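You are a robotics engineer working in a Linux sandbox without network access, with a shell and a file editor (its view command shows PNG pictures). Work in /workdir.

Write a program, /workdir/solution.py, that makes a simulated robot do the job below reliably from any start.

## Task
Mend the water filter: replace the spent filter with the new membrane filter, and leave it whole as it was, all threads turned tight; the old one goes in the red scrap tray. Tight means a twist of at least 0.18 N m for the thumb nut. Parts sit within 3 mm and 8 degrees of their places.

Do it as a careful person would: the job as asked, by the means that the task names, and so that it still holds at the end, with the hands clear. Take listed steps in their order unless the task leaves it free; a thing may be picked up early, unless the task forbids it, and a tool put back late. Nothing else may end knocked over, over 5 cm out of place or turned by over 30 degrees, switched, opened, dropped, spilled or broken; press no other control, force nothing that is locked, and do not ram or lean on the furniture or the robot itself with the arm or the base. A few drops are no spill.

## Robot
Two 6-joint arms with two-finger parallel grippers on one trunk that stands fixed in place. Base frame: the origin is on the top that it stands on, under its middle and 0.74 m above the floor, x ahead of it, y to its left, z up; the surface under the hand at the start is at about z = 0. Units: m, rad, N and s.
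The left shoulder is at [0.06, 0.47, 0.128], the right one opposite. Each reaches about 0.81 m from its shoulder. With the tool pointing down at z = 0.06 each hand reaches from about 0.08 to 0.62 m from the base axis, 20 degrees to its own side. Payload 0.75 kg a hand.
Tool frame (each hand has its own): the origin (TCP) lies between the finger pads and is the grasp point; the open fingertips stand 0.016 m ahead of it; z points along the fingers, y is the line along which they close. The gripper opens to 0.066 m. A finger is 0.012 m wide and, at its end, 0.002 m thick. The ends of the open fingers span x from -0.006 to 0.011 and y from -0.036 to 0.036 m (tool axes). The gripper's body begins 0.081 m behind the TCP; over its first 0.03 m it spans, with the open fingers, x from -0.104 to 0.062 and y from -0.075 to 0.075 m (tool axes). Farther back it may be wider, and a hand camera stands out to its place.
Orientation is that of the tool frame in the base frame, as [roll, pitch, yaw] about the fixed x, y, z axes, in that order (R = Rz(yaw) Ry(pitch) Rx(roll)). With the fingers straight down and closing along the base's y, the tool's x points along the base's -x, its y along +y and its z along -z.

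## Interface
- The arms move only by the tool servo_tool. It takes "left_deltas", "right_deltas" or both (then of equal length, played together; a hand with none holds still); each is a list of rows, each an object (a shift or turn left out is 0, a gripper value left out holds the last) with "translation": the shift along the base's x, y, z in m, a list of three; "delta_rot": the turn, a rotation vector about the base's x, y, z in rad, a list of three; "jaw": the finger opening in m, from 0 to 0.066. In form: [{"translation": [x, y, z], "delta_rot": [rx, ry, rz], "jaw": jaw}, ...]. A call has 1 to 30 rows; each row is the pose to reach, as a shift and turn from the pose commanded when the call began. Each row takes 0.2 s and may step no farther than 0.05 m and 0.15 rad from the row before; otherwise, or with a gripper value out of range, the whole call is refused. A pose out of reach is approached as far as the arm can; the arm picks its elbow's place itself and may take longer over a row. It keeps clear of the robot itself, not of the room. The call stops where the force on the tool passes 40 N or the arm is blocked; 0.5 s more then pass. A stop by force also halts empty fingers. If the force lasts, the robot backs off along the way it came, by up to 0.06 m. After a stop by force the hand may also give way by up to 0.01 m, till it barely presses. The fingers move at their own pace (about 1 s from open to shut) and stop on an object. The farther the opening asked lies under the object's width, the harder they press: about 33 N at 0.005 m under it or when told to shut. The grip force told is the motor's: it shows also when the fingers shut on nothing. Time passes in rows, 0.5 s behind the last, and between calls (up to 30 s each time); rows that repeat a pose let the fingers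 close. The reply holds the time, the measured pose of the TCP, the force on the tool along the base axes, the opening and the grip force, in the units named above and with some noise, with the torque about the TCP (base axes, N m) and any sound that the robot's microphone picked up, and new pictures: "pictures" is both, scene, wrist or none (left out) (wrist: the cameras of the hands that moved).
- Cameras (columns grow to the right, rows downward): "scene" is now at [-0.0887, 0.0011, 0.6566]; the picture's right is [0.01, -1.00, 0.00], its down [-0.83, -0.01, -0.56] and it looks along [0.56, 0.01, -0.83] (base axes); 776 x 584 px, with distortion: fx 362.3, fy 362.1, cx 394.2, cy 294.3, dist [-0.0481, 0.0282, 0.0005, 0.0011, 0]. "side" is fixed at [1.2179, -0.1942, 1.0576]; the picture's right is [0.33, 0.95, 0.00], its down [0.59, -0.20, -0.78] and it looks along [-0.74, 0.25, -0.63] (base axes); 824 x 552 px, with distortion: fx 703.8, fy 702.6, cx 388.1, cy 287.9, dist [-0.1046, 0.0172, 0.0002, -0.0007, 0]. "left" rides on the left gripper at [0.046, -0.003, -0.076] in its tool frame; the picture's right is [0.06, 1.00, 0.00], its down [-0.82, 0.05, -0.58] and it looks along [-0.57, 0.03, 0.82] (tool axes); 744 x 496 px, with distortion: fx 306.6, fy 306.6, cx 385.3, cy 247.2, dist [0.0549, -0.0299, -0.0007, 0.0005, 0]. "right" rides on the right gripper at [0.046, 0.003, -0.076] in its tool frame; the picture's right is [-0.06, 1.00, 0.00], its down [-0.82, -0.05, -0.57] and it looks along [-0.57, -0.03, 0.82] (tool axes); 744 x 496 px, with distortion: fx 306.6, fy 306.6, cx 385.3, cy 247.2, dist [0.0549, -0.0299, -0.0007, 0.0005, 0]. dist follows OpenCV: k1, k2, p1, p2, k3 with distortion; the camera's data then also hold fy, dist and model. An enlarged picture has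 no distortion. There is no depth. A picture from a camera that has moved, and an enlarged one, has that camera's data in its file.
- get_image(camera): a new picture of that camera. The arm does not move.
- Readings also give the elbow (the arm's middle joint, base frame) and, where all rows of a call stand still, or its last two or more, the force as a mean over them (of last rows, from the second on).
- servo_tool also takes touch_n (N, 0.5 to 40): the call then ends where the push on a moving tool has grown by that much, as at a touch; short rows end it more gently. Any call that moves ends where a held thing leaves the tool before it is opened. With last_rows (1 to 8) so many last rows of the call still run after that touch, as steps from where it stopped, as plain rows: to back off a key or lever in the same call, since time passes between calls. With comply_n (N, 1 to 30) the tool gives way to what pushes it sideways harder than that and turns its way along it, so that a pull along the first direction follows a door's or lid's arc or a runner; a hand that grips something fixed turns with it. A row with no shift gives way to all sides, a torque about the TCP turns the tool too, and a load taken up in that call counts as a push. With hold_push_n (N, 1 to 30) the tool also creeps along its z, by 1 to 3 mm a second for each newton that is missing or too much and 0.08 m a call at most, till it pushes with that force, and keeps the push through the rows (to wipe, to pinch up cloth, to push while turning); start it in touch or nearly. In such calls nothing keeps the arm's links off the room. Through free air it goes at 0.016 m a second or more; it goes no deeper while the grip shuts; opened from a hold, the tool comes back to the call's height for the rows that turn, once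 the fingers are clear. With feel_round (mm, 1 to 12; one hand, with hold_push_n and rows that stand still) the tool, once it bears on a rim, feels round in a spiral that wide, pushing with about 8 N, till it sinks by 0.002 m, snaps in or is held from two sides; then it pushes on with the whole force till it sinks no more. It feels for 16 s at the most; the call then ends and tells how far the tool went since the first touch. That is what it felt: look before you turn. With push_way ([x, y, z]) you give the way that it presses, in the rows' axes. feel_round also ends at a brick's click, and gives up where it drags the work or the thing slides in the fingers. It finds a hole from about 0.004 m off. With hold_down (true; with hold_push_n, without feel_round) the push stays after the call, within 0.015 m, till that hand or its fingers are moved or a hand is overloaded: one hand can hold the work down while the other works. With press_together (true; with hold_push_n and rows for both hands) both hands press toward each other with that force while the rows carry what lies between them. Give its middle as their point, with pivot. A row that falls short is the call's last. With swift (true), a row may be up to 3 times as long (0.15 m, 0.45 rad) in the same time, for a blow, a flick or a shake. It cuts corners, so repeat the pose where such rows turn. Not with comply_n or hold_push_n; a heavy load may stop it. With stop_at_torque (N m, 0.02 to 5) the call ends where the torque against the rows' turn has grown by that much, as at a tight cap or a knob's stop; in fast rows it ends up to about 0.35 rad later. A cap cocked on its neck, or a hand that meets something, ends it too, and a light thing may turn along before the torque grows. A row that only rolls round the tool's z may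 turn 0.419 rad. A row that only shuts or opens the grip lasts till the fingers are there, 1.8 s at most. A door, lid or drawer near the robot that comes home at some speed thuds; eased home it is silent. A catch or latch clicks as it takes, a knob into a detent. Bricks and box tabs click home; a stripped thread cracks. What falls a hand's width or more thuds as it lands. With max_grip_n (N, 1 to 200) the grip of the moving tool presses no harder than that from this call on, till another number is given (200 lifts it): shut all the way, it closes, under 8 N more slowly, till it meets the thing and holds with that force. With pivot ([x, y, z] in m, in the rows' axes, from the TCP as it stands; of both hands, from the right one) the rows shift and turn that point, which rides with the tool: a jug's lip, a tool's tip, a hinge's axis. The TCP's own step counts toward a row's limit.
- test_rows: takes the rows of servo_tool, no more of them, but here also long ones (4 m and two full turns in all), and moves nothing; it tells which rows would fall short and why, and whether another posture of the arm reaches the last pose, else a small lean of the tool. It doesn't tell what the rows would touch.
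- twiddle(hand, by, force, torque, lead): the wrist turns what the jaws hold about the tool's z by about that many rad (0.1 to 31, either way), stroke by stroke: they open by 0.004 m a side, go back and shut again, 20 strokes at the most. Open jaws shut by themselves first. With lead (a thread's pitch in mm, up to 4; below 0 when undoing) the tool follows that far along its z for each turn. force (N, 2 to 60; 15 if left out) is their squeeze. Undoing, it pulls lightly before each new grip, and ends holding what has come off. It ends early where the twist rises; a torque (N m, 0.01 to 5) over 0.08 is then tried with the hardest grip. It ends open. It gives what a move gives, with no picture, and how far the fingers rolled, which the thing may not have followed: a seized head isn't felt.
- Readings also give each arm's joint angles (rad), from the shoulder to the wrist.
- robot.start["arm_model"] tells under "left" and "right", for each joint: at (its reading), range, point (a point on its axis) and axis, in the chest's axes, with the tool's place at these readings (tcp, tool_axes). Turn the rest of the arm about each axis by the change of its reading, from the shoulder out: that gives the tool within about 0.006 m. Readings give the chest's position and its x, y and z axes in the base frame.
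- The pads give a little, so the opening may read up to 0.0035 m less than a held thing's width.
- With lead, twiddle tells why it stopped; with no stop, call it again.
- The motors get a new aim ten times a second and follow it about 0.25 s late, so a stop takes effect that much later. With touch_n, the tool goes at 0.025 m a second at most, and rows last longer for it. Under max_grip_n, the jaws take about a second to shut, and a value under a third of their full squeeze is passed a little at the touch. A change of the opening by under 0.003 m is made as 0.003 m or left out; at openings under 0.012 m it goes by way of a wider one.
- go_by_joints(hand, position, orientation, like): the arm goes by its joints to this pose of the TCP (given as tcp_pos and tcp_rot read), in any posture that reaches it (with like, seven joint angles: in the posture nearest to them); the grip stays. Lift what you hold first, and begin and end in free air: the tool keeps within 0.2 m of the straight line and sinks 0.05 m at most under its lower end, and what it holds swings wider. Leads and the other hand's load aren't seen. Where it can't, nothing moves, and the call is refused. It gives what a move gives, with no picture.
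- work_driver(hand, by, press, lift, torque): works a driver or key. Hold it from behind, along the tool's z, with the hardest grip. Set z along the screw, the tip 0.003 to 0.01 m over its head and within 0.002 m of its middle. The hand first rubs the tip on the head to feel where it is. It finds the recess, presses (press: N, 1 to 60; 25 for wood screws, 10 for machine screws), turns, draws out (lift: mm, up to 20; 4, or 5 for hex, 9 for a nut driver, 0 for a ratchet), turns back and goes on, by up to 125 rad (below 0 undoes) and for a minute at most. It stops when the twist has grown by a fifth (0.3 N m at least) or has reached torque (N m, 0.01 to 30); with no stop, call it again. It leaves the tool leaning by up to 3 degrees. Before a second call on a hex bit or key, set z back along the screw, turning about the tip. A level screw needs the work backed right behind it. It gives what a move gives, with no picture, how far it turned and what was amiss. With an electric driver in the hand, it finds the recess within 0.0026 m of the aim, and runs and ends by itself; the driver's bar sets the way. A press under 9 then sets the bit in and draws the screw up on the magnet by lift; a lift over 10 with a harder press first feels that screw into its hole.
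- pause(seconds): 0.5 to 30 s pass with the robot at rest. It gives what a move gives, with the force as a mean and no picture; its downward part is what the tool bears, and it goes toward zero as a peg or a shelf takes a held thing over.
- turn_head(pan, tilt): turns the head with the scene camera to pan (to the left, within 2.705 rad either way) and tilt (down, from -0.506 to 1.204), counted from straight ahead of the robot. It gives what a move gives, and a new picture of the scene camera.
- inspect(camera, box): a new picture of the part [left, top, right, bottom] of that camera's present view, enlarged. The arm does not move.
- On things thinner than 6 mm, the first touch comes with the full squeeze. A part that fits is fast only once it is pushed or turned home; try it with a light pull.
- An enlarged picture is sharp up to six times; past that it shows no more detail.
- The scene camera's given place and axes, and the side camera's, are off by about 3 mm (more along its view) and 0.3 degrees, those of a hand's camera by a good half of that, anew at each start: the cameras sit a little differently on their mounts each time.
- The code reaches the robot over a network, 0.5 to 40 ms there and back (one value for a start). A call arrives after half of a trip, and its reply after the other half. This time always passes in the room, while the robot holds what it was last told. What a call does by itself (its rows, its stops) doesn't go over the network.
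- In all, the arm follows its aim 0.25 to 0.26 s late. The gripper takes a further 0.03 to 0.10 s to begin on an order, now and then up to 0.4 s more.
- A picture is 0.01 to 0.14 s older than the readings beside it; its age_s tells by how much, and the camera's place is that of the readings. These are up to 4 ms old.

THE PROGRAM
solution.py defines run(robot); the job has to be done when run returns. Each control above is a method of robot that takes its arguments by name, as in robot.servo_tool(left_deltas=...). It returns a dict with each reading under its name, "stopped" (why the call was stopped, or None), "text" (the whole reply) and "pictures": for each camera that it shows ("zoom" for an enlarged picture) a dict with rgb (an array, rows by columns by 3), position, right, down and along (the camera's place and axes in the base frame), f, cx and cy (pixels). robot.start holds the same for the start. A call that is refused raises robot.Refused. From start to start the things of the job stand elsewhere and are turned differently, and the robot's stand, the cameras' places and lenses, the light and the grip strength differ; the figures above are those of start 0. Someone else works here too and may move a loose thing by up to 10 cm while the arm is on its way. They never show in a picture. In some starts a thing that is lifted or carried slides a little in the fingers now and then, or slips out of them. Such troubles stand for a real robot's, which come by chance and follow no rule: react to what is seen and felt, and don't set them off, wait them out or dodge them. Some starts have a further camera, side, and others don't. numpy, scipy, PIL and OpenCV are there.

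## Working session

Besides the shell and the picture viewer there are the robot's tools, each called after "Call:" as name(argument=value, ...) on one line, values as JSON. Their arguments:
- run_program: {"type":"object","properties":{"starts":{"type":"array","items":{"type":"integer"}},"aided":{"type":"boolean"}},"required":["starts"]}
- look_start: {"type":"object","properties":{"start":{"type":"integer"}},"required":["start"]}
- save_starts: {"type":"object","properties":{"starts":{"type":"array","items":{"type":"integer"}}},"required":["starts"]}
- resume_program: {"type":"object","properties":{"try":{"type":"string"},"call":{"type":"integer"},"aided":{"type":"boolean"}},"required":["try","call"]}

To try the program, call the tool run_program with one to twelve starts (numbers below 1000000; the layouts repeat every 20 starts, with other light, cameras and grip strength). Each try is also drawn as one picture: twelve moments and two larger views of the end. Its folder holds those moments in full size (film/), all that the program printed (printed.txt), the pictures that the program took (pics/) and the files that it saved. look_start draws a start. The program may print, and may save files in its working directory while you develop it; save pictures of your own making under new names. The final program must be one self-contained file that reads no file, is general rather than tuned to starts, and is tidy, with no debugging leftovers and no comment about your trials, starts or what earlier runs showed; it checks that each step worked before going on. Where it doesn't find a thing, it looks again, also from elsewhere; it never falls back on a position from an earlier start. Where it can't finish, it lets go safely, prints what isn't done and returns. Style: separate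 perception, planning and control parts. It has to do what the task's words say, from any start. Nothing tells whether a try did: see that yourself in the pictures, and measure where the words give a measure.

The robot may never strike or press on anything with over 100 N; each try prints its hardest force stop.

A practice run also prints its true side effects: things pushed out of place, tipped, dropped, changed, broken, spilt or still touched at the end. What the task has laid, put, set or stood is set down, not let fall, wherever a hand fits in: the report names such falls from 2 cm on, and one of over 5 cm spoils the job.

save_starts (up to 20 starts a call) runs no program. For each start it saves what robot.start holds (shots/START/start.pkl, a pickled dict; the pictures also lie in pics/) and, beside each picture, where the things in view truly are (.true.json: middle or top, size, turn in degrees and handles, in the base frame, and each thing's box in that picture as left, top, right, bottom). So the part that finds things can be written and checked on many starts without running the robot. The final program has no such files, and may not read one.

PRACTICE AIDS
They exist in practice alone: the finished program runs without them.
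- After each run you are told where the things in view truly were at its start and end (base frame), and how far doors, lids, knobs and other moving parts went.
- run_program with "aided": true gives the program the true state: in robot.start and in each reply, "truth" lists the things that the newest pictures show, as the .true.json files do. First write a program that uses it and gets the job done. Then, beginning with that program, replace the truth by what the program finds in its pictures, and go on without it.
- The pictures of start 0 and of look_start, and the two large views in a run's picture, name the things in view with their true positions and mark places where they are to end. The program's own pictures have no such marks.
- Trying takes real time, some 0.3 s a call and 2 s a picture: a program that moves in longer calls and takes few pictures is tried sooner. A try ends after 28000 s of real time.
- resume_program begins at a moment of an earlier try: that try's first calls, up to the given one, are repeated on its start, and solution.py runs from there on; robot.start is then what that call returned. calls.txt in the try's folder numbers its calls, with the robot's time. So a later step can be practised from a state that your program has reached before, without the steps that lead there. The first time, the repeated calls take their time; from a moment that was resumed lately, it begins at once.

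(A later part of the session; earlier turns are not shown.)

```bash
cd /workdir; cat src/e_arm.py; cat src/b_kit.py
```

```text
# ======================================================================================
# Control: the soft arms. Their readings are corrected by what the hand cameras show
# ======================================================================================

JOINTS = [0, 1, 3, 4, 5, 6]
BASE, SHOULDER, ELBOW, FOREARM, WRIST, ROLL = range(6)
STIFFNESS = np.array([45.0, 125.0, 225.0, 10.0, 37.0, 10.0])
# The elbow's bend: the least on any move, on the planned way, and at a planned grip
LEAST_BEND, FAIR_BEND, EASY_BEND = 0.25, 0.45, 0.65
LEAST_WRIST, ROLL_RANGE = 0.35, 2.9
WIDE_OPEN, ROW_TIME, MOST_ROWS = 0.066, 0.2, 30


class Trouble(Exception):
    """A step that did not work."""


class Chain:
    """The joints of one arm, with what is wrong in them: joint zeros, link lengths and a local rest."""

    SPREAD = np.r_[[3 * DEG] * 6, [5 * MM] * 3, [1.5 * MM] * 9, [0.7 * MM] * 3, [0.15 * DEG] * 3]
    LOCAL = slice(18, 24)

    def __init__(self, model, chest, sign):
        self.sign = sign
        self.zero = np.array(model["at"])[JOINTS]
        self.limits = np.array(model["range"])[JOINTS]
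        self.points = apply(chest, np.array(model["point"])[JOINTS])
        self.axes = unit(np.array(model["axis"])[JOINTS]) @ chest[:3, :3].T
        self.tool = chest @ pose(model["tcp"], Rotation.from_matrix(np.array(model["tool_axes"]).T).as_matrix())
        self.errors = np.zeros(len(self.SPREAD))
        self.cover = np.diag(self.SPREAD ** 2)

    def forward(self, joints, true=True):
        """The tool's pose, and how it changes with each error (the first six: with each joint)."""
        errors = self.errors if true else np.zeros_like(self.errors)
        rotation, shift = np.eye(3), errors[6:9].copy()
        points, axes, links = [], [], [rotation]
        for number, angle in enumerate(joints + errors[:6] - self.zero):
            points.append(rotation @ self.points[number] + shift)
            axes.append(rotation @ self.axes[number])
            rotation = rotation @ turn(self.axes[number] * angle)
            shift = points[-1] - rotation @ self.points[number]
            if number in (1, 2, 5):
                shift = shift + rotation @ errors[6 + 3 * len(links):9 + 3 * len(links)]
                links.append(rotation)
        tool = pose(shift, rotation) @ self.tool
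        axes = np.array(axes)
        slopes = np.hstack([np.vstack([np.cross(axes, tool[:3, 3] - points).T, axes.T]),
                            np.vstack([np.hstack(links), np.zeros((3, 12))]), np.eye(6)])
        return nudged(tool, errors[self.LOCAL]), slopes

    def solve(self, goal, joints):
        """The joint angles near the given ones that put the tool at the goal, or None."""
        for _ in range(25):
            tool, slopes = self.forward(joints)
            miss, slopes = difference(goal, tool), slopes[:, :6]
            if norm(miss) < 2e-6:
                return joints
            step = np.linalg.solve(slopes.T @ slopes + 1e-6 * np.eye(6), slopes.T @ miss)
            joints = joints + step * min(1.0, 0.35 / np.abs(step).max())
        return None

    def posture(self, goal, near=None, bend=LEAST_BEND):
        """Comfortable joint angles for a goal, or None."""
        if near is None:
            azimuth = np.arctan2(*(goal[:3, 3] - self.points[BASE])[1::-1])
            near = np.array([-self.sign * azimuth, 0.3, 1.1, 0, 1.5, self.sign * wrapped(heading_of(goal) - azimuth)])
        joints = self.solve(goal, near)
        if joints is None or joints[ELBOW] < bend or joints[WRIST] < LEAST_WRIST:
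            return None
        return joints if self.in_range(joints, 0.05) else None

    def in_range(self, joints, margin=0.0):
        return bool(np.all((joints >= self.limits[:, 0] + margin) & (joints <= self.limits[:, 1] - margin)))

    def line(self, start, joints, goal, count):
        """Poses and joint angles along a straight line, eased in and out; None if out of reach."""
        last = self.posture(goal, joints if norm(difference(goal, start)[3:]) < 0.5 else None)
        last = self.posture(goal) if last is None else last
        if last is None:
            return None
        spin = self.sign * (last[ROLL] - joints[ROLL] - last[BASE] + joints[BASE])
        spin += wrapped(yaw_of(goal[:3, :3] @ start[:3, :3].T) - spin)
        tip = turn_vector(turn(-EZ * spin) @ goal[:3, :3] @ start[:3, :3].T)
        path = []
        for share in np.sin(np.linspace(0, np.pi / 2, count + 1)[1:]) ** 2:
            tool = pose(start[:3, 3] + share * (goal - start)[:3, 3],
                        turn(EZ * spin * share) @ turn(tip * share) @ start[:3, :3])
            found = self.solve(tool, path[-1][1] if path else joints)
            if found is None or not self.in_range(found):
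                return None
            path.append((tool, found))
        return path

    def travel(self, joints_moved):
        """The local rest is forgotten as the arm leaves the place where it was seen."""
        keep = np.ones(len(self.errors))
        keep[self.LOCAL] = np.exp(-0.03 - 1.5 * norm(joints_moved[:5]) - 0.4 * abs(joints_moved[5]))
        self.errors = self.errors * keep
        self.cover = self.cover * np.outer(keep, keep) + np.diag((1 - keep ** 2) * self.SPREAD ** 2)

    def doubt(self, joints):
        """How far the tool may be from where it is believed, as a covariance."""
        slopes = self.forward(joints)[1]
        return slopes @ self.cover @ slopes.T

    def distrust(self):
        """What has been learnt may be wrong."""
        self.cover = self.cover + np.diag((0.25 * self.SPREAD) ** 2)

    def learn(self, joints, seen, cover):
        """Takes in that, all told, the tool is at this pose, with this covariance."""
        doubt = self.doubt(joints)
        gain = self.cover @ self.forward(joints)[1].T @ np.linalg.inv(doubt)
        for _ in range(4):
            self.errors = self.errors + gain @ difference(seen, self.forward(joints)[0])
        self.cover = self.cover + gain @ (cover - doubt) @ gain.T
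        self.cover = (self.cover + self.cover.T) / 2


class Lag:
    """How far the joints stay behind their aims: by a sag under load, and by friction against their way."""

    SAG = np.array([0, 0.049, 0.018, 0, 0, 0])
    FRICTION = np.array([2.5, 18.5, 5.5, 1.5, 3.3, 3.0]) * 1e-3
    SCATTER = np.array([1.5, 2.0, 3.0, 2.2, 2.3, 2.4]) * 1e-3
    DRIFT = np.array([0.1, 1.0, 0.5, 0.5, 0.5, 0.2]) * 1e-3

    def __init__(self):
        self.bias, self.friction = np.zeros(6), self.FRICTION.copy()
        self.cover = np.array([np.diag([4 * drift, 0.25 * friction]) ** 2
                               for drift, friction in zip(self.DRIFT, self.FRICTION)])

    @staticmethod
    def loaded(slopes):
        """The shoulder's friction grows with its lever."""
        return np.r_[1, 0.11 + abs(slopes[2, SHOULDER]) / 0.47, 1, 1, 1, 1]

    def expected(self, slopes, way):
        return self.SAG * slopes[2, :6] + self.bias + self.friction * self.loaded(slopes) * way

    def new_load(self):
        self.cover[:, 0, 0] += (5 * self.DRIFT) ** 2

    def learn(self, slopes, way, surprise):
        """Takes in by how much the joints that moved stayed further behind than expected."""
        for joint in np.flatnonzero((way != 0) & (np.abs(surprise) < 0.03)):
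            cover = self.cover[joint] + np.diag([self.DRIFT[joint], 0.03 * self.FRICTION[joint]]) ** 2
            row = np.array([1, (way * self.loaded(slopes))[joint]])
            gain = cover @ row / (row @ cover @ row + self.SCATTER[joint] ** 2)
            self.bias[joint] += gain[0] * surprise[joint]
            self.friction[joint] = max(self.friction[joint] + gain[1] * surprise[joint], 0)
            self.cover[joint] = cover - np.outer(gain, row @ cover)


class Arm:
    """Moves one hand. Poses are true ones; the joints' lag and wanted forces are fed forward."""

    def __init__(self, robot, side, arms):
        self.robot, self.side, self.arms = robot, side, arms
        arms.append(self)
        self.sign = 1 if side == "left" else -1
        chest = pose(robot.start["chest position"], np.array(robot.start["chest axes"]).T)
        self.chain = Chain(robot.start["arm_model"][side], chest, self.sign)
        self.lag = Lag()
        self.heard = ""
        self.joints = np.array(robot.start[f"{side}_joint angles"])[JOINTS]
        self.read(robot.start)
        self.aim, self.anchored = self.joints.copy(), False

    @property
    def pose(self):
        return self.chain.forward(self.joints)[0]

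    def told(self, joints):
        return self.chain.forward(joints, true=False)[0]

    def read(self, reply):
        value = lambda name: np.array(reply[f"{self.side}_{name}"], float)
        told = pose(value("tcp_pos"), Rotation.from_euler("xyz", value("tcp_rot")).as_matrix())
        joints = self.blend(told, value("joint angles")[JOINTS])
        self.chain.travel(joints - self.joints)
        self.joints = joints
        self.torque = value("torque")
        self.width = float(value("grip_width"))
        self.heard += str(reply.get("heard") or "")

    def call(self, tool, aim, **arguments):
        """Runs a tool that leaves the motors at this aim. A stop on the way changes the aims of all arms."""
        try:
            reply = tool(**arguments)
        except self.robot.Refused as refusal:
            raise Trouble(f"a move of the {self.side} arm was refused: {refusal}") from refusal
        self.read(reply)
        self.aim = aim
        if reply.get("stopped"):
            for arm in self.arms:
                arm.aim, arm.anchored = arm.aim_for(arm.joints), False
            raise Trouble(f"the {self.side} arm was {reply['stopped']}")

    def blend(self, told, joints):
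        """The joint angles that suit both the told pose and the coarser told angles."""
        tool, slopes = self.chain.forward(joints, true=False)
        weights = np.r_[1, 1, 1, 0.15, 0.15, 0.15]
        slopes = slopes[:, :6] * weights[:, None]
        miss = difference(told, tool) * weights
        return joints + np.linalg.solve(slopes.T @ slopes + 0.05 ** 2 * np.eye(6), slopes.T @ miss)

    def aim_for(self, joints, way=0.0):
        return joints + self.lag.expected(self.chain.forward(joints)[1], way)

    def anchor(self):
        """Gives the motors a known aim, from which all later rows count. The hand must be in free air."""
        aim = self.aim_for(self.joints)
        told = self.told(aim)
        self.call(self.robot.go_by_joints, aim, hand=self.side, position=told[:3, 3].tolist(),
                  orientation=Rotation.from_matrix(told[:3, :3]).as_euler("xyz").tolist(),
                  like=np.insert(aim, 2, 0).tolist())
        self.anchored = True

    def play(self, aims, jaw=None):
        """Sends joint aims to the motors as rows of tool poses, in steps that the rows allow."""
        steps = []
        for last, aim in zip([self.aim] + aims, aims):
            step = difference(self.told(aim), self.told(last))
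            if np.abs(aim - last)[:ROLL].max() < 1e-9:
                count = abs(aim - last)[ROLL] / 0.41
            else:
                count = max(norm(step[:3]) / 0.045, norm(step[3:]) / 0.135, abs(aim - last)[ROLL] / 0.2)
            count = max(int(np.ceil(count)), 1)
            steps += [last + (aim - last) * (k + 1) / count for k in range(count)]
        for batch in np.array_split(steps, -(-len(steps) // MOST_ROWS)):
            base = self.told(self.aim)
            rows = [difference(self.told(aim), base) for aim in batch]
            rows = [{"translation": row[:3].tolist(), "delta_rot": row[3:].tolist()} for row in rows]
            if jaw is not None:
                rows[0]["jaw"] = float(np.clip(jaw, 0, WIDE_OPEN))
            self.call(self.robot.servo_tool, batch[-1], **{f"{self.side}_deltas": rows})

    def follow(self, path, jaw=None, free=True, insist=0.0):
        """Runs through joint angles; each aim leads by the friction of the joints that move.
        A joint that has not yielded to its present lead keeps up to 'insist' more of it."""
        aims, reached, way = [], self.joints, np.zeros(6)
        for joints in path:
            moving = np.abs(joints - reached) > 6e-4
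            way = np.where(moving, np.sign(joints - reached), way)
            reached = np.where(moving, joints, reached)
            more = np.clip(way * (self.aim - self.aim_for(self.joints, way)), 0, insist) if insist else 0
            aims.append(self.aim_for(reached, way) + way * more)
        before = self.joints
        self.play(aims + aims[-1:], jaw)
        if free and self.anchored:
            slopes = self.chain.forward(self.joints)[1]
            surprise = self.aim - self.joints - self.lag.expected(slopes, way)
            self.lag.learn(slopes, way * (np.abs(self.joints - before) > 2e-3), surprise)

    def path_to(self, goal, speed, start=None):
        """Poses and joint angles, one for each row, along a straight line from (pose, joints) to the goal."""
        tool, joints = start or (self.pose, self.joints)
        last = self.chain.posture(goal)
        swing = max(norm(difference(goal, tool)[3:]), 0 if last is None else abs(last - joints)[ROLL])
        count = int(np.ceil(max(norm((goal - tool)[:3, 3]) / (speed * ROW_TIME), swing / 0.1, 1)))
        return self.chain.line(tool, joints, goal, count + (count > 1))

    def move(self, goal, speed=0.05, free=True):
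        path = self.path_to(goal, speed)
        if path is None:
            raise Trouble(f"the {self.side} hand cannot reach {goal[:3, 3].round(3)}")
        self.follow([joints for _, joints in path], free=free)

    def miss(self, goal, point, tolerance):
        """How far a point of the tool and its axes are from the goal, in tolerances, and the slopes of that."""
        tool, slopes = self.chain.forward(self.joints)
        slopes = slopes[:, :6].copy()
        slopes[:3] += np.cross(slopes[3:].T, tool[:3, :3] @ point).T
        return difference(goal @ pose(point), tool @ pose(point)) / tolerance, slopes / tolerance[:, None]

    def settle(self, goal, point, tolerance):
        """Small corrections, by as few joints as will do, till a point of the tool is where the goal has it."""
        for attempt in range(8):
            miss, slopes = self.miss(goal, point, tolerance)
            if max(norm(miss[:2]), abs(miss[2]), norm(miss[3:5]), abs(miss[5])) < 1:
                return
            choices = []
            for used in itertools.product((0, 1), repeat=6):
                columns = slopes * used
                step = np.linalg.solve(columns.T @ columns + np.eye(6) / 0.05 ** 2, columns.T @ miss)
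                scatter = np.sum((columns * Lag.SCATTER) ** 2)
                choices.append((norm(miss - columns @ step) ** 2 + 0.5 * scatter + 1e3 * (not any(used)), step))
            self.follow([self.joints + min(choices, key=lambda choice: choice[0])[1]], insist=0.008 * (attempt > 0))

    def pushing(self, force):
        """The aim at which the tool pushes with this force. The shoulder drives and the other joints brace;
        the soft forearm does not for a light force, since in free air it would swing the tool aside."""
        strain = self.chain.forward(self.joints)[1][:3, :6].T @ force / STIFFNESS
        strain[FOREARM] *= norm(force) > 3.5
        return self.aim_for(self.joints, np.eye(6)[SHOULDER] * np.sign(strain)) + strain

    def push(self, force):
        """Builds up a force. Where nothing resists, the tool moves on by about 2 mm for each newton."""
        start, aim = self.pushing(force * 1e-3), self.pushing(force)
        self.play([(start + aim) / 2, aim, aim])

    def before_push(self, place, depth):
        """From where a push of this depth, which swings the arm about its shoulder, brings a load to a place."""
        tool, slopes = self.chain.forward(self.joints)
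        arc = slopes[:, SHOULDER].copy()
        arc[:3] += np.cross(arc[3:], (place - tool)[:3, 3])
        return nudged(place, arc * depth / arc[2])

    def grip(self, width):
        """Takes the strain off the joints and moves the fingers."""
        rest = self.aim_for(self.joints)
        if np.abs(rest - self.aim).max() > 2e-3:
            self.play([rest])
        self.play([self.aim], width)

    @property
    def winding(self):
        """The angle of the last joint; it grows as the tool turns clockwise, seen from above."""
        return -self.sign * self.joints[ROLL]

    def wind(self, winding, force=np.zeros(3), dwell=0):
        """Turns the last joint alone while the tool pushes with a force, and stays there for some rows."""
        start = self.pushing(force)
        self.play([start] + [np.r_[start[:ROLL], -self.sign * winding]] * (1 + dwell))

    def twist(self):
        """The clockwise torque on what the fingers hold, by the motor's torque and by the joint's lag."""
        lag = self.sign * (self.joints - self.aim)[ROLL] * STIFFNESS[ROLL]
        return (lag + self.torque[2]) / 2 - self.lag.friction[ROLL] * STIFFNESS[ROLL]


def pointing_down(heading):
    """A tool rotation with the fingers straight down. At heading 0 the hand's camera looks ahead."""
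    return turn(EZ * heading) @ np.diag([-1.0, 1.0, -1.0])


def heading_of(tool):
    return float(np.arctan2(-tool[0, 1], tool[1, 1]))

# ======================================================================================
# The kit and the fingers: what they look like. The rack's frame has its y along the row
# of filters and z = 0 on the table; a part's frame is at the middle of its underside
# ======================================================================================

# name: redness, blueness, their spreads, least and greatest brightness (see colour_features)
MATERIALS = {
    "unknown": (0.0, 0.0, 9.0, 9.0, 0.0, 9.0),
    "hidden": (0.0, 0.0, 9.0, 9.0, 0.0, 9.0),
    "table": (0.04, -0.10, 0.09, 0.14, 4.7, 5.6),
    "mat": (-0.23, 0.25, 0.12, 0.12, 4.0, 5.25),
    "base": (-0.10, 0.05, 0.08, 0.08, 4.1, 5.2),
    "steel": (0.0, 0.03, 0.09, 0.09, 4.2, 5.6),
    "screw": (0.0, 0.0, 0.10, 0.11, 3.8, 5.6),
    "black": (0.0, 0.02, 0.14, 0.14, 2.5, 4.3),
    "white": (0.0, -0.01, 0.07, 0.08, 5.1, 5.6),
    "seal": (-0.6, 0.5, 0.35, 0.25, 4.5, 5.5),
    "blue": (-0.6, 0.5, 0.35, 0.25, 4.4, 5.5),
    "green": (-0.75, -0.45, 0.35, 0.2, 4.1, 5.3),
    "brown": (0.45, -0.55, 0.18, 0.3, 3.9, 5.2),
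    "stained": (0.09, -0.07, 0.09, 0.10, 4.4, 5.5),
    "yellow": (0.13, -0.95, 0.12, 0.42, 4.7, 5.6),
    "cork": (0.35, -0.45, 0.16, 0.22, 4.3, 5.4),
    "red": (1.05, -0.05, 0.35, 0.18, 4.3, 5.5),
}
MATERIAL = {name: number for number, name in enumerate(MATERIALS)}
MATERIAL_TABLE = np.array(list(MATERIALS.values()), np.float32)
# The redness and blueness of the table and of the mat in plain light, and the least brightness of each
PLAIN_COLOURS = (((0.013, -0.063), 4.85), ((-0.173, 0.178), 4.2))
SPENT, FRESH = "brown", "yellow"
FITTED_COLOURS = ("white", "blue", SPENT, "green")

MAT_SIZE, MAT_TOP = np.array([0.3058, 0.6756]), 0.009
RING_Y, RING_RADIUS, RING_TOP = -0.2602, 0.030, 0.0227
PITCH, STUD_Y, STUD_TOP, BASE_TOP = 0.063, 0.150, 0.176, 0.0422
FOOT_Z, FILTER_RADIUS, FILTER_SHOULDER, FILTER_HEIGHT, NIPPLE_RADIUS = 0.023, 0.024, 0.125, 0.149, 0.008
LABEL_HEIGHTS, LABEL_HALF_ANGLE = (0.040, 0.100), 79 * DEG
BAR_Z, BAR_SIZE = 0.1482, (0.0371, 0.3355, 0.009)
NUT_Z, NUT_RADIUS, NUT_HEIGHT, THREAD_Z, THREAD_LEAD = 0.1572, 0.0147, 0.017, 0.165, 0.00125
LINK_Z, PIPE_Z, PIPE_RADIUS = 0.158, 0.0256, 0.0075
TRAY_SIZE, TRAY_FLOOR = (0.1996, 0.104, 0.035), 0.004
SLOT_YS = PITCH * np.array([1.5, 0.5, -0.5, -1.5])


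def board_solids():
    return [block(*MAT_SIZE + 0.08, -0.01, 0, "table", traced=False),
            block(*MAT_SIZE + 0.004, 0, MAT_TOP - 0.0002, "table", traced=False),
            block(*MAT_SIZE, MAT_TOP - 0.0002, MAT_TOP, "mat"),
            Round([(RING_RADIUS, MAT_TOP), (RING_RADIUS, RING_TOP)], "cork", pose((0, RING_Y, 0)))]


def mast_foot_solids():
    return [Round([(0.062, 0), (0.062, 0.04)], "hidden", pose((0.02, 0, 0)), False)]


def rack_solids():
    solids = [block(0.0913, 0.3438, MAT_TOP, 0.0110, "hidden", traced=False),
              block(0.0913, 0.3438, 0.0110, 0.0112, "steel"),
              block(0.083, 0.335, 0.0112, BASE_TOP, "base", traced=False)]
    return solids + [Round([(0.007, BASE_TOP), (0.007, BAR_Z)], "steel", pose((0, y, 0))) for y in (-STUD_Y, STUD_Y)]


def stud_solids():
    length = STUD_TOP - BAR_Z
    return [Round([(0.004, 0), (0.004, length - MM), (0.003, length)], "screw")]


def filter_solids(colour):
    radius, top, nipple = FILTER_RADIUS, FILTER_SHOULDER, NIPPLE_RADIUS
    return [Round([(radius - 0.0042, 0), (radius, 0.0042), (radius, BASE_TOP - FOOT_Z), (radius, top - 0.0042),
                   (radius - 0.0042, top)], colour, label=LABEL_HEIGHTS),
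            Round([(nipple, top), (nipple, FILTER_HEIGHT - 0.0027), (nipple - 0.0015, FILTER_HEIGHT)],
                  "stained" if colour == SPENT else "white")]


def bar_solids():
    top = BAR_SIZE[2]
    holes = [(y, 0.0092) for y in SLOT_YS] + [(-STUD_Y, 0.0052), (STUD_Y, 0.0052)]
    return [block(*BAR_SIZE[:2], 0, top, "steel")] + [
        Round([(radius, top), (radius, top + 0.0001)], "unknown", pose((0, y, 0))) for y, radius in holes]


def nut_solids():
    return [Round([(0.0070, 0), (0.0070, 0.003)], "black", traced=False),
            Round([(0.0135, 0.003), (NUT_RADIUS, 0.0055), (NUT_RADIUS, 0.0160), (0.0139, NUT_HEIGHT)], "black")]


def link_solids():
    solids = [Round([(PIPE_RADIUS, -PITCH / 2), (PIPE_RADIUS, PITCH / 2)], "white",
                    pose((0, 0, PIPE_Z), turn(EX * np.pi / 2)))]
    for y in (-PITCH / 2, PITCH / 2):
        solids.append(Round([(0.0125, 0.0046), (0.0125, 0.031), (0.0097, 0.034)], "white", pose((0, y, 0))))
        solids.append(Round([(0.01245, 0), (0.01245, 0.0046)], "seal", pose((0, y, 0))))
    return solids


def tray_solids():
    length, width, height = TRAY_SIZE
    return [Hull([(sx * (length / 2 - a - taper), sy * (width / 2 - b - taper), z) for sx in (-1, 1) for sy in (-1, 1)
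                  for a, b in ((0.006, 0), (0, 0.006)) for z, taper in ((0, 0.002), (height, 0))], "red")]


BLADE = np.array([(8.7, 0.2, 16.7), (-1.4, -0.1, 15.95), (-22.3, 5.65, -42.2), (15.6, 17.7, -19.9)]) * MM


def on_both_fingers(corners, opening, material, traced=False):
    return [Hull((corners + (0, opening / 2, 0)) * (1, side, 1), material, traced) for side in (-1, 1)]


def finger_solids(opening, traced=False):
    """The fingers as the hand's camera sees them, in the tool's frame; only the blades have a known outline."""
    back = np.array([(8, 3, 9), (-1, 2, 10), (19, 7, -27), (19, 60, -27), (24, 7, -81), (24, 60, -81),
                     (-24, 7, -42), (-30, 7, -81), (-30, 60, -81)]) * MM
    return (on_both_fingers(BLADE, opening, "black" if traced else "hidden", traced)
            + on_both_fingers(back[2:] if traced else back, opening, "hidden"))


def finger_bulk(opening):
    """The room that the fingers need."""
    corners = np.vstack([BLADE, grid([-0.030, 0.024], [0, 0.042], [-0.081]), grid([-0.003, 0.010], [0.003], [0.016])])
    return on_both_fingers(corners, opening, "hidden")


def gripper_solids():
    """The gripper's body and its camera, in the tool's frame."""
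    return [block(0.166, 0.150, -0.20, -0.081, "hidden", (-0.021, 0), False),
            block(0.055, 0.050, -0.10, -0.064, "hidden", (0.055, 0), False)]
```

```bash
cd /workdir; cat t70.py; cat src/z_dev.py; ls runs/020_start90 runs/021_start127; head -c 3000 runs/020_start90/trace.txt
```

```text
import sys; A=sys.argv[1:]; sys.argv=sys.argv[:1]
exec(open('relook.py').read().split("if __name__")[0])
import re
allD=[]
for d in sorted(sum([glob.glob(f'runs/{a}_start*') for a in A],[])):
    K=looks(os.path.basename(d)); steps=[(int(m[1]),int(m[2])) for m in re.finditer(r'#(\d+) t\d+ ===== (\d+)',open(d+'/trace.txt').read())]
    ns=sorted(K)
    def ends(n):
        m=[k for k in ns if k>n+3]
        st=K[m[1] if len(m)>1 else ns[-1]][3]; r=inverse(st['board'])@st['rack']
        return apply(r,[(0,STUD_Y,0),(0,-STUD_Y,0)])[:,:2].ravel()
    E=np.array([ends(n) for n,s in steps[1:]])*1e3
    if len(E)<16: continue
    allD.append(np.diff(E,axis=0))
    builtins.print(os.path.basename(d),'start',E[0],'total',E[-1]-E[0])
D_=np.array(allD)
for k in range(D_.shape[1]): builtins.print(k+1,'mean',D_[:,k].mean(0),'rms',np.sqrt((D_[:,k]**2).mean(0)),'max',np.abs(D_[:,k]).max(0))

import pickle, time, os, glob, traceback
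def fmt(v,k=1e3): return '['+' '.join('%.1f'%(x*k) for x in np.ravel(v))+']'
def fpose(e): return fmt(e[:3])+fmt(e[3:],1/DEG)
class Rec:
    def __init__(s, robot):
        s._r=robot; s.start=robot.start; s.Refused=robot.Refused; s.n=0; s.tag=''; s.t0=time.time(); s.clock=robot.start['clock']; s.truth=None
        s._keep('start',{},robot.start)
    def _keep(s,name,kw,r):
        q={k:v for k,v in r.items() if k!='pictures'}
        q['pictures']={c:{k:(v if k!='rgb' else cv2.imencode('.png',v)[1]) for k,v in p.items()} for c,p in (r.get('pictures') or {}).items()}
        with open('log.pkl','ab') as f: pickle.dump((s.n,s.tag,name,kw,q),f)
        s.last=r; s.clock=r.get('clock',s.clock)
        if r.get('pictures'): s.truth=r.get('truth')
    def __getattr__(s,name):
        def call(**kw):
            r=getattr(s._r,name)(**kw); s.n+=1
            s._keep(name,kw,r)
            if r.get('stopped') or r.get('heard'): T('     !!',name,r.get('stopped'),r.get('heard'))
            return r
        return call
REC=None; JOB=None
def T(*a):
    with open('trace.txt','a') as f: print('#%d t%.0f'%(REC.n,REC.clock),*a,file=f)
import builtins
def print(*a,**k):
    builtins.print(*a,**k)
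    if not k and REC: T('PRINT',*a)
def state(job):
    S=job.scene
    d=dict(colours=[p.material for p in S.filters],board=S.board.place,rack=S.rack.place,parts={p.name:(p.place,p.state) for p in S.parts},
           scene={k:v for k,v in vars(S).items() if isinstance(v,(float,int,np.ndarray))},room=[b.place for b in job.bar_room],
           job={k:v for k,v in vars(job).items() if isinstance(v,(float,int,np.ndarray,set))})
    for side,h in job.hands.items():
        plain=lambda o:{k:v for k,v in vars(o).items() if isinstance(v,(float,bool,str,np.ndarray))}
        d[side]=dict(hand=plain(h),held=h.held and h.held.name,arm=plain(h.arm),chain=plain(h.arm.chain),lag=plain(h.arm.lag))
    return d
def restore(job,d):
    S=job.scene; S.stock(d['colours']); S.board.place=d['board']; S.rack.place=d['rack']; vars(S).update(d['scene']); vars(job).update(d.get('job',{}))
    for p in S.parts: p.place,p.state=d['parts'][p.name]
    job.bar_room=[S.bar.stand_in(p) for p in d['room']]
    for side,h in job.hands.items():
        e=d[side]; h.hold=None; vars(h).update(e['hand']); h.held=([p for p in S.parts if p.name==e['held']]+[None])[0]
        vars(h.arm).update(e['arm']); vars(h.arm.chain).update(e['chain']); vars(h.arm.lag).update(e['lag'])
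TRUE={'spent filter':'spent filter','new filter':'new membrane filter','clamp bar':'clamp bar','scrap tray':'red scrap tray','white filter':'sediment filter','blue filter':'carbon filter','green filter':'polishing filter'}
def vs_truth(part):
    name=TRUE.get(part.name) or part.name.split(' ',1)[1]
    tr=[t for t in REC.truth or [] if t['name']==name]; rk=[t for t in REC.truth or [] if t['name']=='blue kit board']
    if not tr or not rk: return part.name+':-'
    c=part.centre-np.r_[JOB.scene.board.place[:2,3]-rk[0]['centre'][:2],0]
    t=min(tr,key=lambda t:norm(np.array(t['centre'])-c))
    return '%s err%s z%.1f tilt %.1f/%s'%(part.name,fmt(c-t['centre']),part.place[2,3]*1e3,part.tilt/DEG,t['tilt'])+('' if part.round and 'filter' not in name else ' yaw %.1f/%.0f'%(yaw_of(part.place)/DEG,t['yaw']+90))
def hook(cls,name,after):
    f=getattr(cls,name)
    def g(s,*a,**k):
        arm=s.arm if hasattr(s,'arm') else s
        pre=arm.pose if hasattr(arm,'pose') else None
        if name=='locate':
            with open('looks.pkl','ab') as fh: pickle.dump((REC.n,s.side,[p.name for p in (a[1] if len(a)>1 else ())],state(JOB)),fh)
        r=f(s,*a,**k); after(s,a,k,r,pre); return r
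    setattr(cls,name,g)
def a_locate(h,a,k,r,pre):
    S=h.scene; parts=list(a[1] if len(a)>1 else ())+[h.held]*(h.held is not None)
    T(h.side[0],'look',r,'%.2f/%d'%agreement(h.outlines,[b for b in S.bodies() if b is not h.held]),'corr',fpose(difference(h.arm.pose,pre)),'|',*['%s %.2f/%d;'%(vs_truth(p),*agreement(h.outlines,[p])) for p in parts],
      *(['hold',fpose(difference(h.hold,h.hold0))] if h.held and getattr(h,'hold0',None) is not None else []))
def rel(arm): return fmt(arm.pose[:3,3]-JOB.scene.rack.place[:3,3])
def install():
    hook(Hand,'locate',a_locate)
    hook(Arm,'move',lambda s,a,k,r,p:T(s.side[0],'move',rel(s),'miss',fpose(difference(a[0],s.pose))))
    hook(Arm,'settle',lambda s,a,k,r,p:T(s.side[0],'settle',fpose(difference(a[0]@pose(a[1]),p@pose(a[1]))),'->',fpose(difference(a[0]@pose(a[1]),s.pose@pose(a[1])))))
    hook(Arm,'push',lambda s,a,k,r,p:T(s.side[0],'push',a[0][2],'moved',fpose(difference(s.pose,p)),rel(s),'F',REC.last.get(s.side+'_force'),'w',s.width))
    hook(Arm,'grip',lambda s,a,k,r,p:T(s.side[0],'grip',a,'moved',fpose(difference(s.pose,p)),'w',s.width))
    hook(Arm,'wind',lambda s,a,k,r,p:T(s.side[0],'wind %.2f'%a[0],'lag %.1f'%((a[0]-s.winding)*1e3),'Tz',s.torque[2],'twist %.3f'%s.twist(),'moved',fmt((s.pose-p)[:3,3]),rel(s),'w',s.width))
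    hook(Groping,'missed',lambda s,a,k,r,p:T('   MISSED',fpose(a[0])))
    hook(Scene,'find',lambda s,a,k,r,p:T('   find',r,a[1].state,vs_truth(a[1])))
    hook(Scene,'read_label',lambda s,a,k,r,p:T('   label +-%.0f'%(r/DEG),vs_truth(s.fresh)))
    hook(Job,'recover',lambda s,a,k,r,p:T('   recovered'))
    hook(Hand,'go',lambda s,a,k,r,p:T(s.side[0],'go',rel(s.arm),'miss',fpose(difference(a[0],s.arm.pose)),'q',s.arm.joints.round(2),'lean %.0f'%(angle_between(-s.arm.pose[:3,2],EZ)/DEG)))
    hook(Hand,'close_on',lambda s,a,k,r,p:setattr(s,'hold0',s.hold))
def dev_run(robot,until=99):
    global REC,JOB
    REC=Rec(robot); install(); first=0
    number=int(os.getcwd().split('start')[-1].split('_')[0]); os.makedirs('/workdir/ck',exist_ok=True)
    if robot.start['clock']>0.5:
        cks=[pickle.load(open(f,'rb')) for f in glob.glob(f'/workdir/ck/{number}_*.ck')]
        key=lambda c:abs(c['clock']-robot.start['clock'])+1e3*norm(np.array(c['at'])-np.r_[robot.start['left_tcp_pos'],robot.start['right_tcp_pos']])
        ck=min(cks,key=key); print('resume',ck['step'],ck['n'],key(ck))
        REC.start=pickle.load(open(f'/workdir/ck/{number}.start','rb')); JOB=Job(REC); restore(JOB,ck['state']); first=ck['step']; REC.n=ck['n']
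    else:
        pickle.dump(dict(robot.start),open(f'/workdir/ck/{number}.start','wb')); JOB=Job(REC)
    for k,(text,step,args) in list(enumerate(JOB.steps()))[first:until]:
        T('=====',k,text)
        try: ok=JOB.perform(text,step,args)
        except Exception as e:
            T(traceback.format_exc()); print('CRASH',k,text,repr(e)); break
        if not ok: print('FAILED',k,text); JOB.give_up(); break
        if k in (16,): REC.get_image(camera='scene')
        r=REC.pause(seconds=0.5)
        pickle.dump(dict(step=k+1,n=REC.n,clock=r['clock'],at=np.r_[r['left_tcp_pos'],r['right_tcp_pos']],state=state(JOB)),open(f'/workdir/ck/{number}_{os.path.basename(os.getcwd())[:3]}_{k+1}.ck','wb'))
        T('checkpoint',k+1)
    print('calls',REC.n,'clock',REC.clock,'real %.0f'%(time.time()-REC.t0))
runs/020_start90:
calls.txt
film.png
looks.pkl
printed.txt
solution.py
trace.txt

runs/021_start127:
calls.txt
film.png
printed.txt
solution.py
#0 t0 ===== 0 look the kit over
#1 t0    find True loose scrap tray err[0.8 -0.9 -0.5] z9.0 tilt 0.0/0 yaw -0.1/0
#2 t0 l look True 0.86/742 corr [-1.9 -0.1 4.5][-4.0 3.1 1.6] |
#4 t4 r look True 0.80/711 corr [2.0 7.3 -0.3][1.9 -1.2 1.7] |
#6 t10 l go [0.6 260.1 286.4] miss [-0.2 -0.1 -0.4][0.1 0.2 -0.2] q [ 0.72 -0.02  1.41 -0.09  1.78 -0.91] lean 0
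#7 t10 l look True 0.82/870 corr [2.8 0.0 -0.3][0.2 0.2 -0.1] |
#8 t16 l go [-86.3 374.3 300.2] miss [0.1 0.5 -0.2][-0.0 0.0 0.0] q [ 0.56 -0.46  1.77 -0.09  1.86  0.5 ] lean 0
#9 t16 l look True 0.74/352 corr [3.5 1.3 0.9][0.1 0.1 -0.1] |
#10 t21 r go [1.3 -260.9 287.0] miss [-2.0 0.9 -1.0][0.1 0.2 0.3] q [ 0.65 -0.06  1.44 -0.    1.79 -0.89] lean 0
#11 t21 r look True 0.93/849 corr [-2.0 -1.7 0.2][-0.1 0.1 0.0] |
#12 t26 r go [-86.2 -365.1 300.0] miss [0.3 -0.1 0.0][-0.4 -0.0 -0.2] q [ 0.49 -0.47  1.78  0.01  1.87  0.52] lean 0
#13 t26 r look True 0.88/318 corr [0.3 1.1 -0.0][-0.0 -0.0 0.0] |
#15 t26    find True loose scrap tray:-
#17 t26    find True loose new filter:-
#17 t26    label +-0 new filter:-
#18 t34 checkpoint 1
#18 t34 ===== 1 pull the right pipe link off
#19 t39 r go [0.6 -61.7 227.5] miss [-0.7 1.2 2.5][0.2 -0.2 0.1] q [ 0.98  0.49  0.87  0.    1.82 -0.56] lean 0
#20 t39 r look True 0.96/783 corr [0.6 1.0 -0.3][-0.1 0.1 -0.0] | right pipe link err[-0.1 -0.0 -0.1] z157.9 tilt 0.0/0 yaw -0.1/0 0.93/135;
#21 t40 r move [0.4 -60.9 212.6] miss [-0.4 0.4 -0.7][0.1 -0.0 0.0]
#22 t40 r look True 0.94/787 corr [0.2 0.1 0.1][0.0 0.1 0.0] | right pipe link err[-0.0 0.2 -0.1] z157.9 tilt 0.0/0 yaw -0.1/0 0.90/149;
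#22 t40 r settle [-0.6 0.5 -0.8][0.1 -0.1 -0.0] -> [-0.6 0.5 -0.8][0.1 -0.1 -0.0]
#23 t42 r move [-0.7 -60.7 186.2] miss [0.7 0.1 -1.3][-0.1 0.0 -0.1]
#23 t42 r settle [0.7 0.1 -1.3][-0.1 0.0 -0.1] -> [0.7 0.1 -1.3][-0.1 0.0 -0.1]
#25 t44 r grip (0,) moved [0.7 -0.0 0.3][0.0 -0.2 -0.0] w 0.0119
#26 t46      !! servo_tool None pop
#26 t46 r move [0.1 -60.1 198.6] miss [-0.1 -0.6 2.9][0.3 -0.1 0.1]
#27 t47 r move [-0.5 -60.1 213.1] miss [0.4 -0.6 3.5][0.2 -0.1 0.1]
#28 t49 r move [-0.2 -60.3 228.3] miss [0.1 -0.4 3.2][0.4 -0.1 0.1]
#29 t49 r look True 0.99/408 corr [0.0 0.5 -0.2][-0.1 0.0 0.1] | right pipe link err[-0.2 -0.0 -0.3] z199.7 tilt 0.5/0 yaw -0.1/0 0.66/61; hold [0.0 -0.0 -0.2][-0.0 0.0 -0.0]
#30 t54 r go [-130.7 -258.6 81.8] miss [0.2 0.7 0.6][-0.2 0.1 0.0] q [ 0.98 -0.24  2.34 -0.    1.07 -0.55] lean 0
#31 t54 r look True 0.98/220 corr [-0.6 -1.8 -0.8][-0.0 -0.0 0.1] | right pipe link err[-0.3 -0.3 -0.4] z52.6 tilt 0.2/0 yaw 0.0/0 1.00/120; hold [0.0 0.0 -0.2][0.0 0.0 -0.1]
#32 t56 r move [-131.1 -257.6 41.2] miss [0.7 -0.3 0.2][-0.2 0.2 -0.2]
#33 t56 r look True 1.00/159 corr [0.1 -0.1 -0.0][0.0 0.0 -0.0] | right pipe link err[-0.9 -0.6 -0.2] z12.8 tilt 0.2/0 yaw 0.1/0 1.00/120; hold [0.0 -0.0 -0.2][0.0 0.0 -0.0]
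#33 t56 r settle [0.4 -0.3 0.2][-0.2 0.1 -0.2] -> [0.4 -0.3 0.2][-0.2 0.1 -0.2]
#34 t58 r push -3.0 moved [-0.2 -0.9 -2.0][-0.5 0.1 -0.1] [-131.2 -258.6 39.2] F 
```

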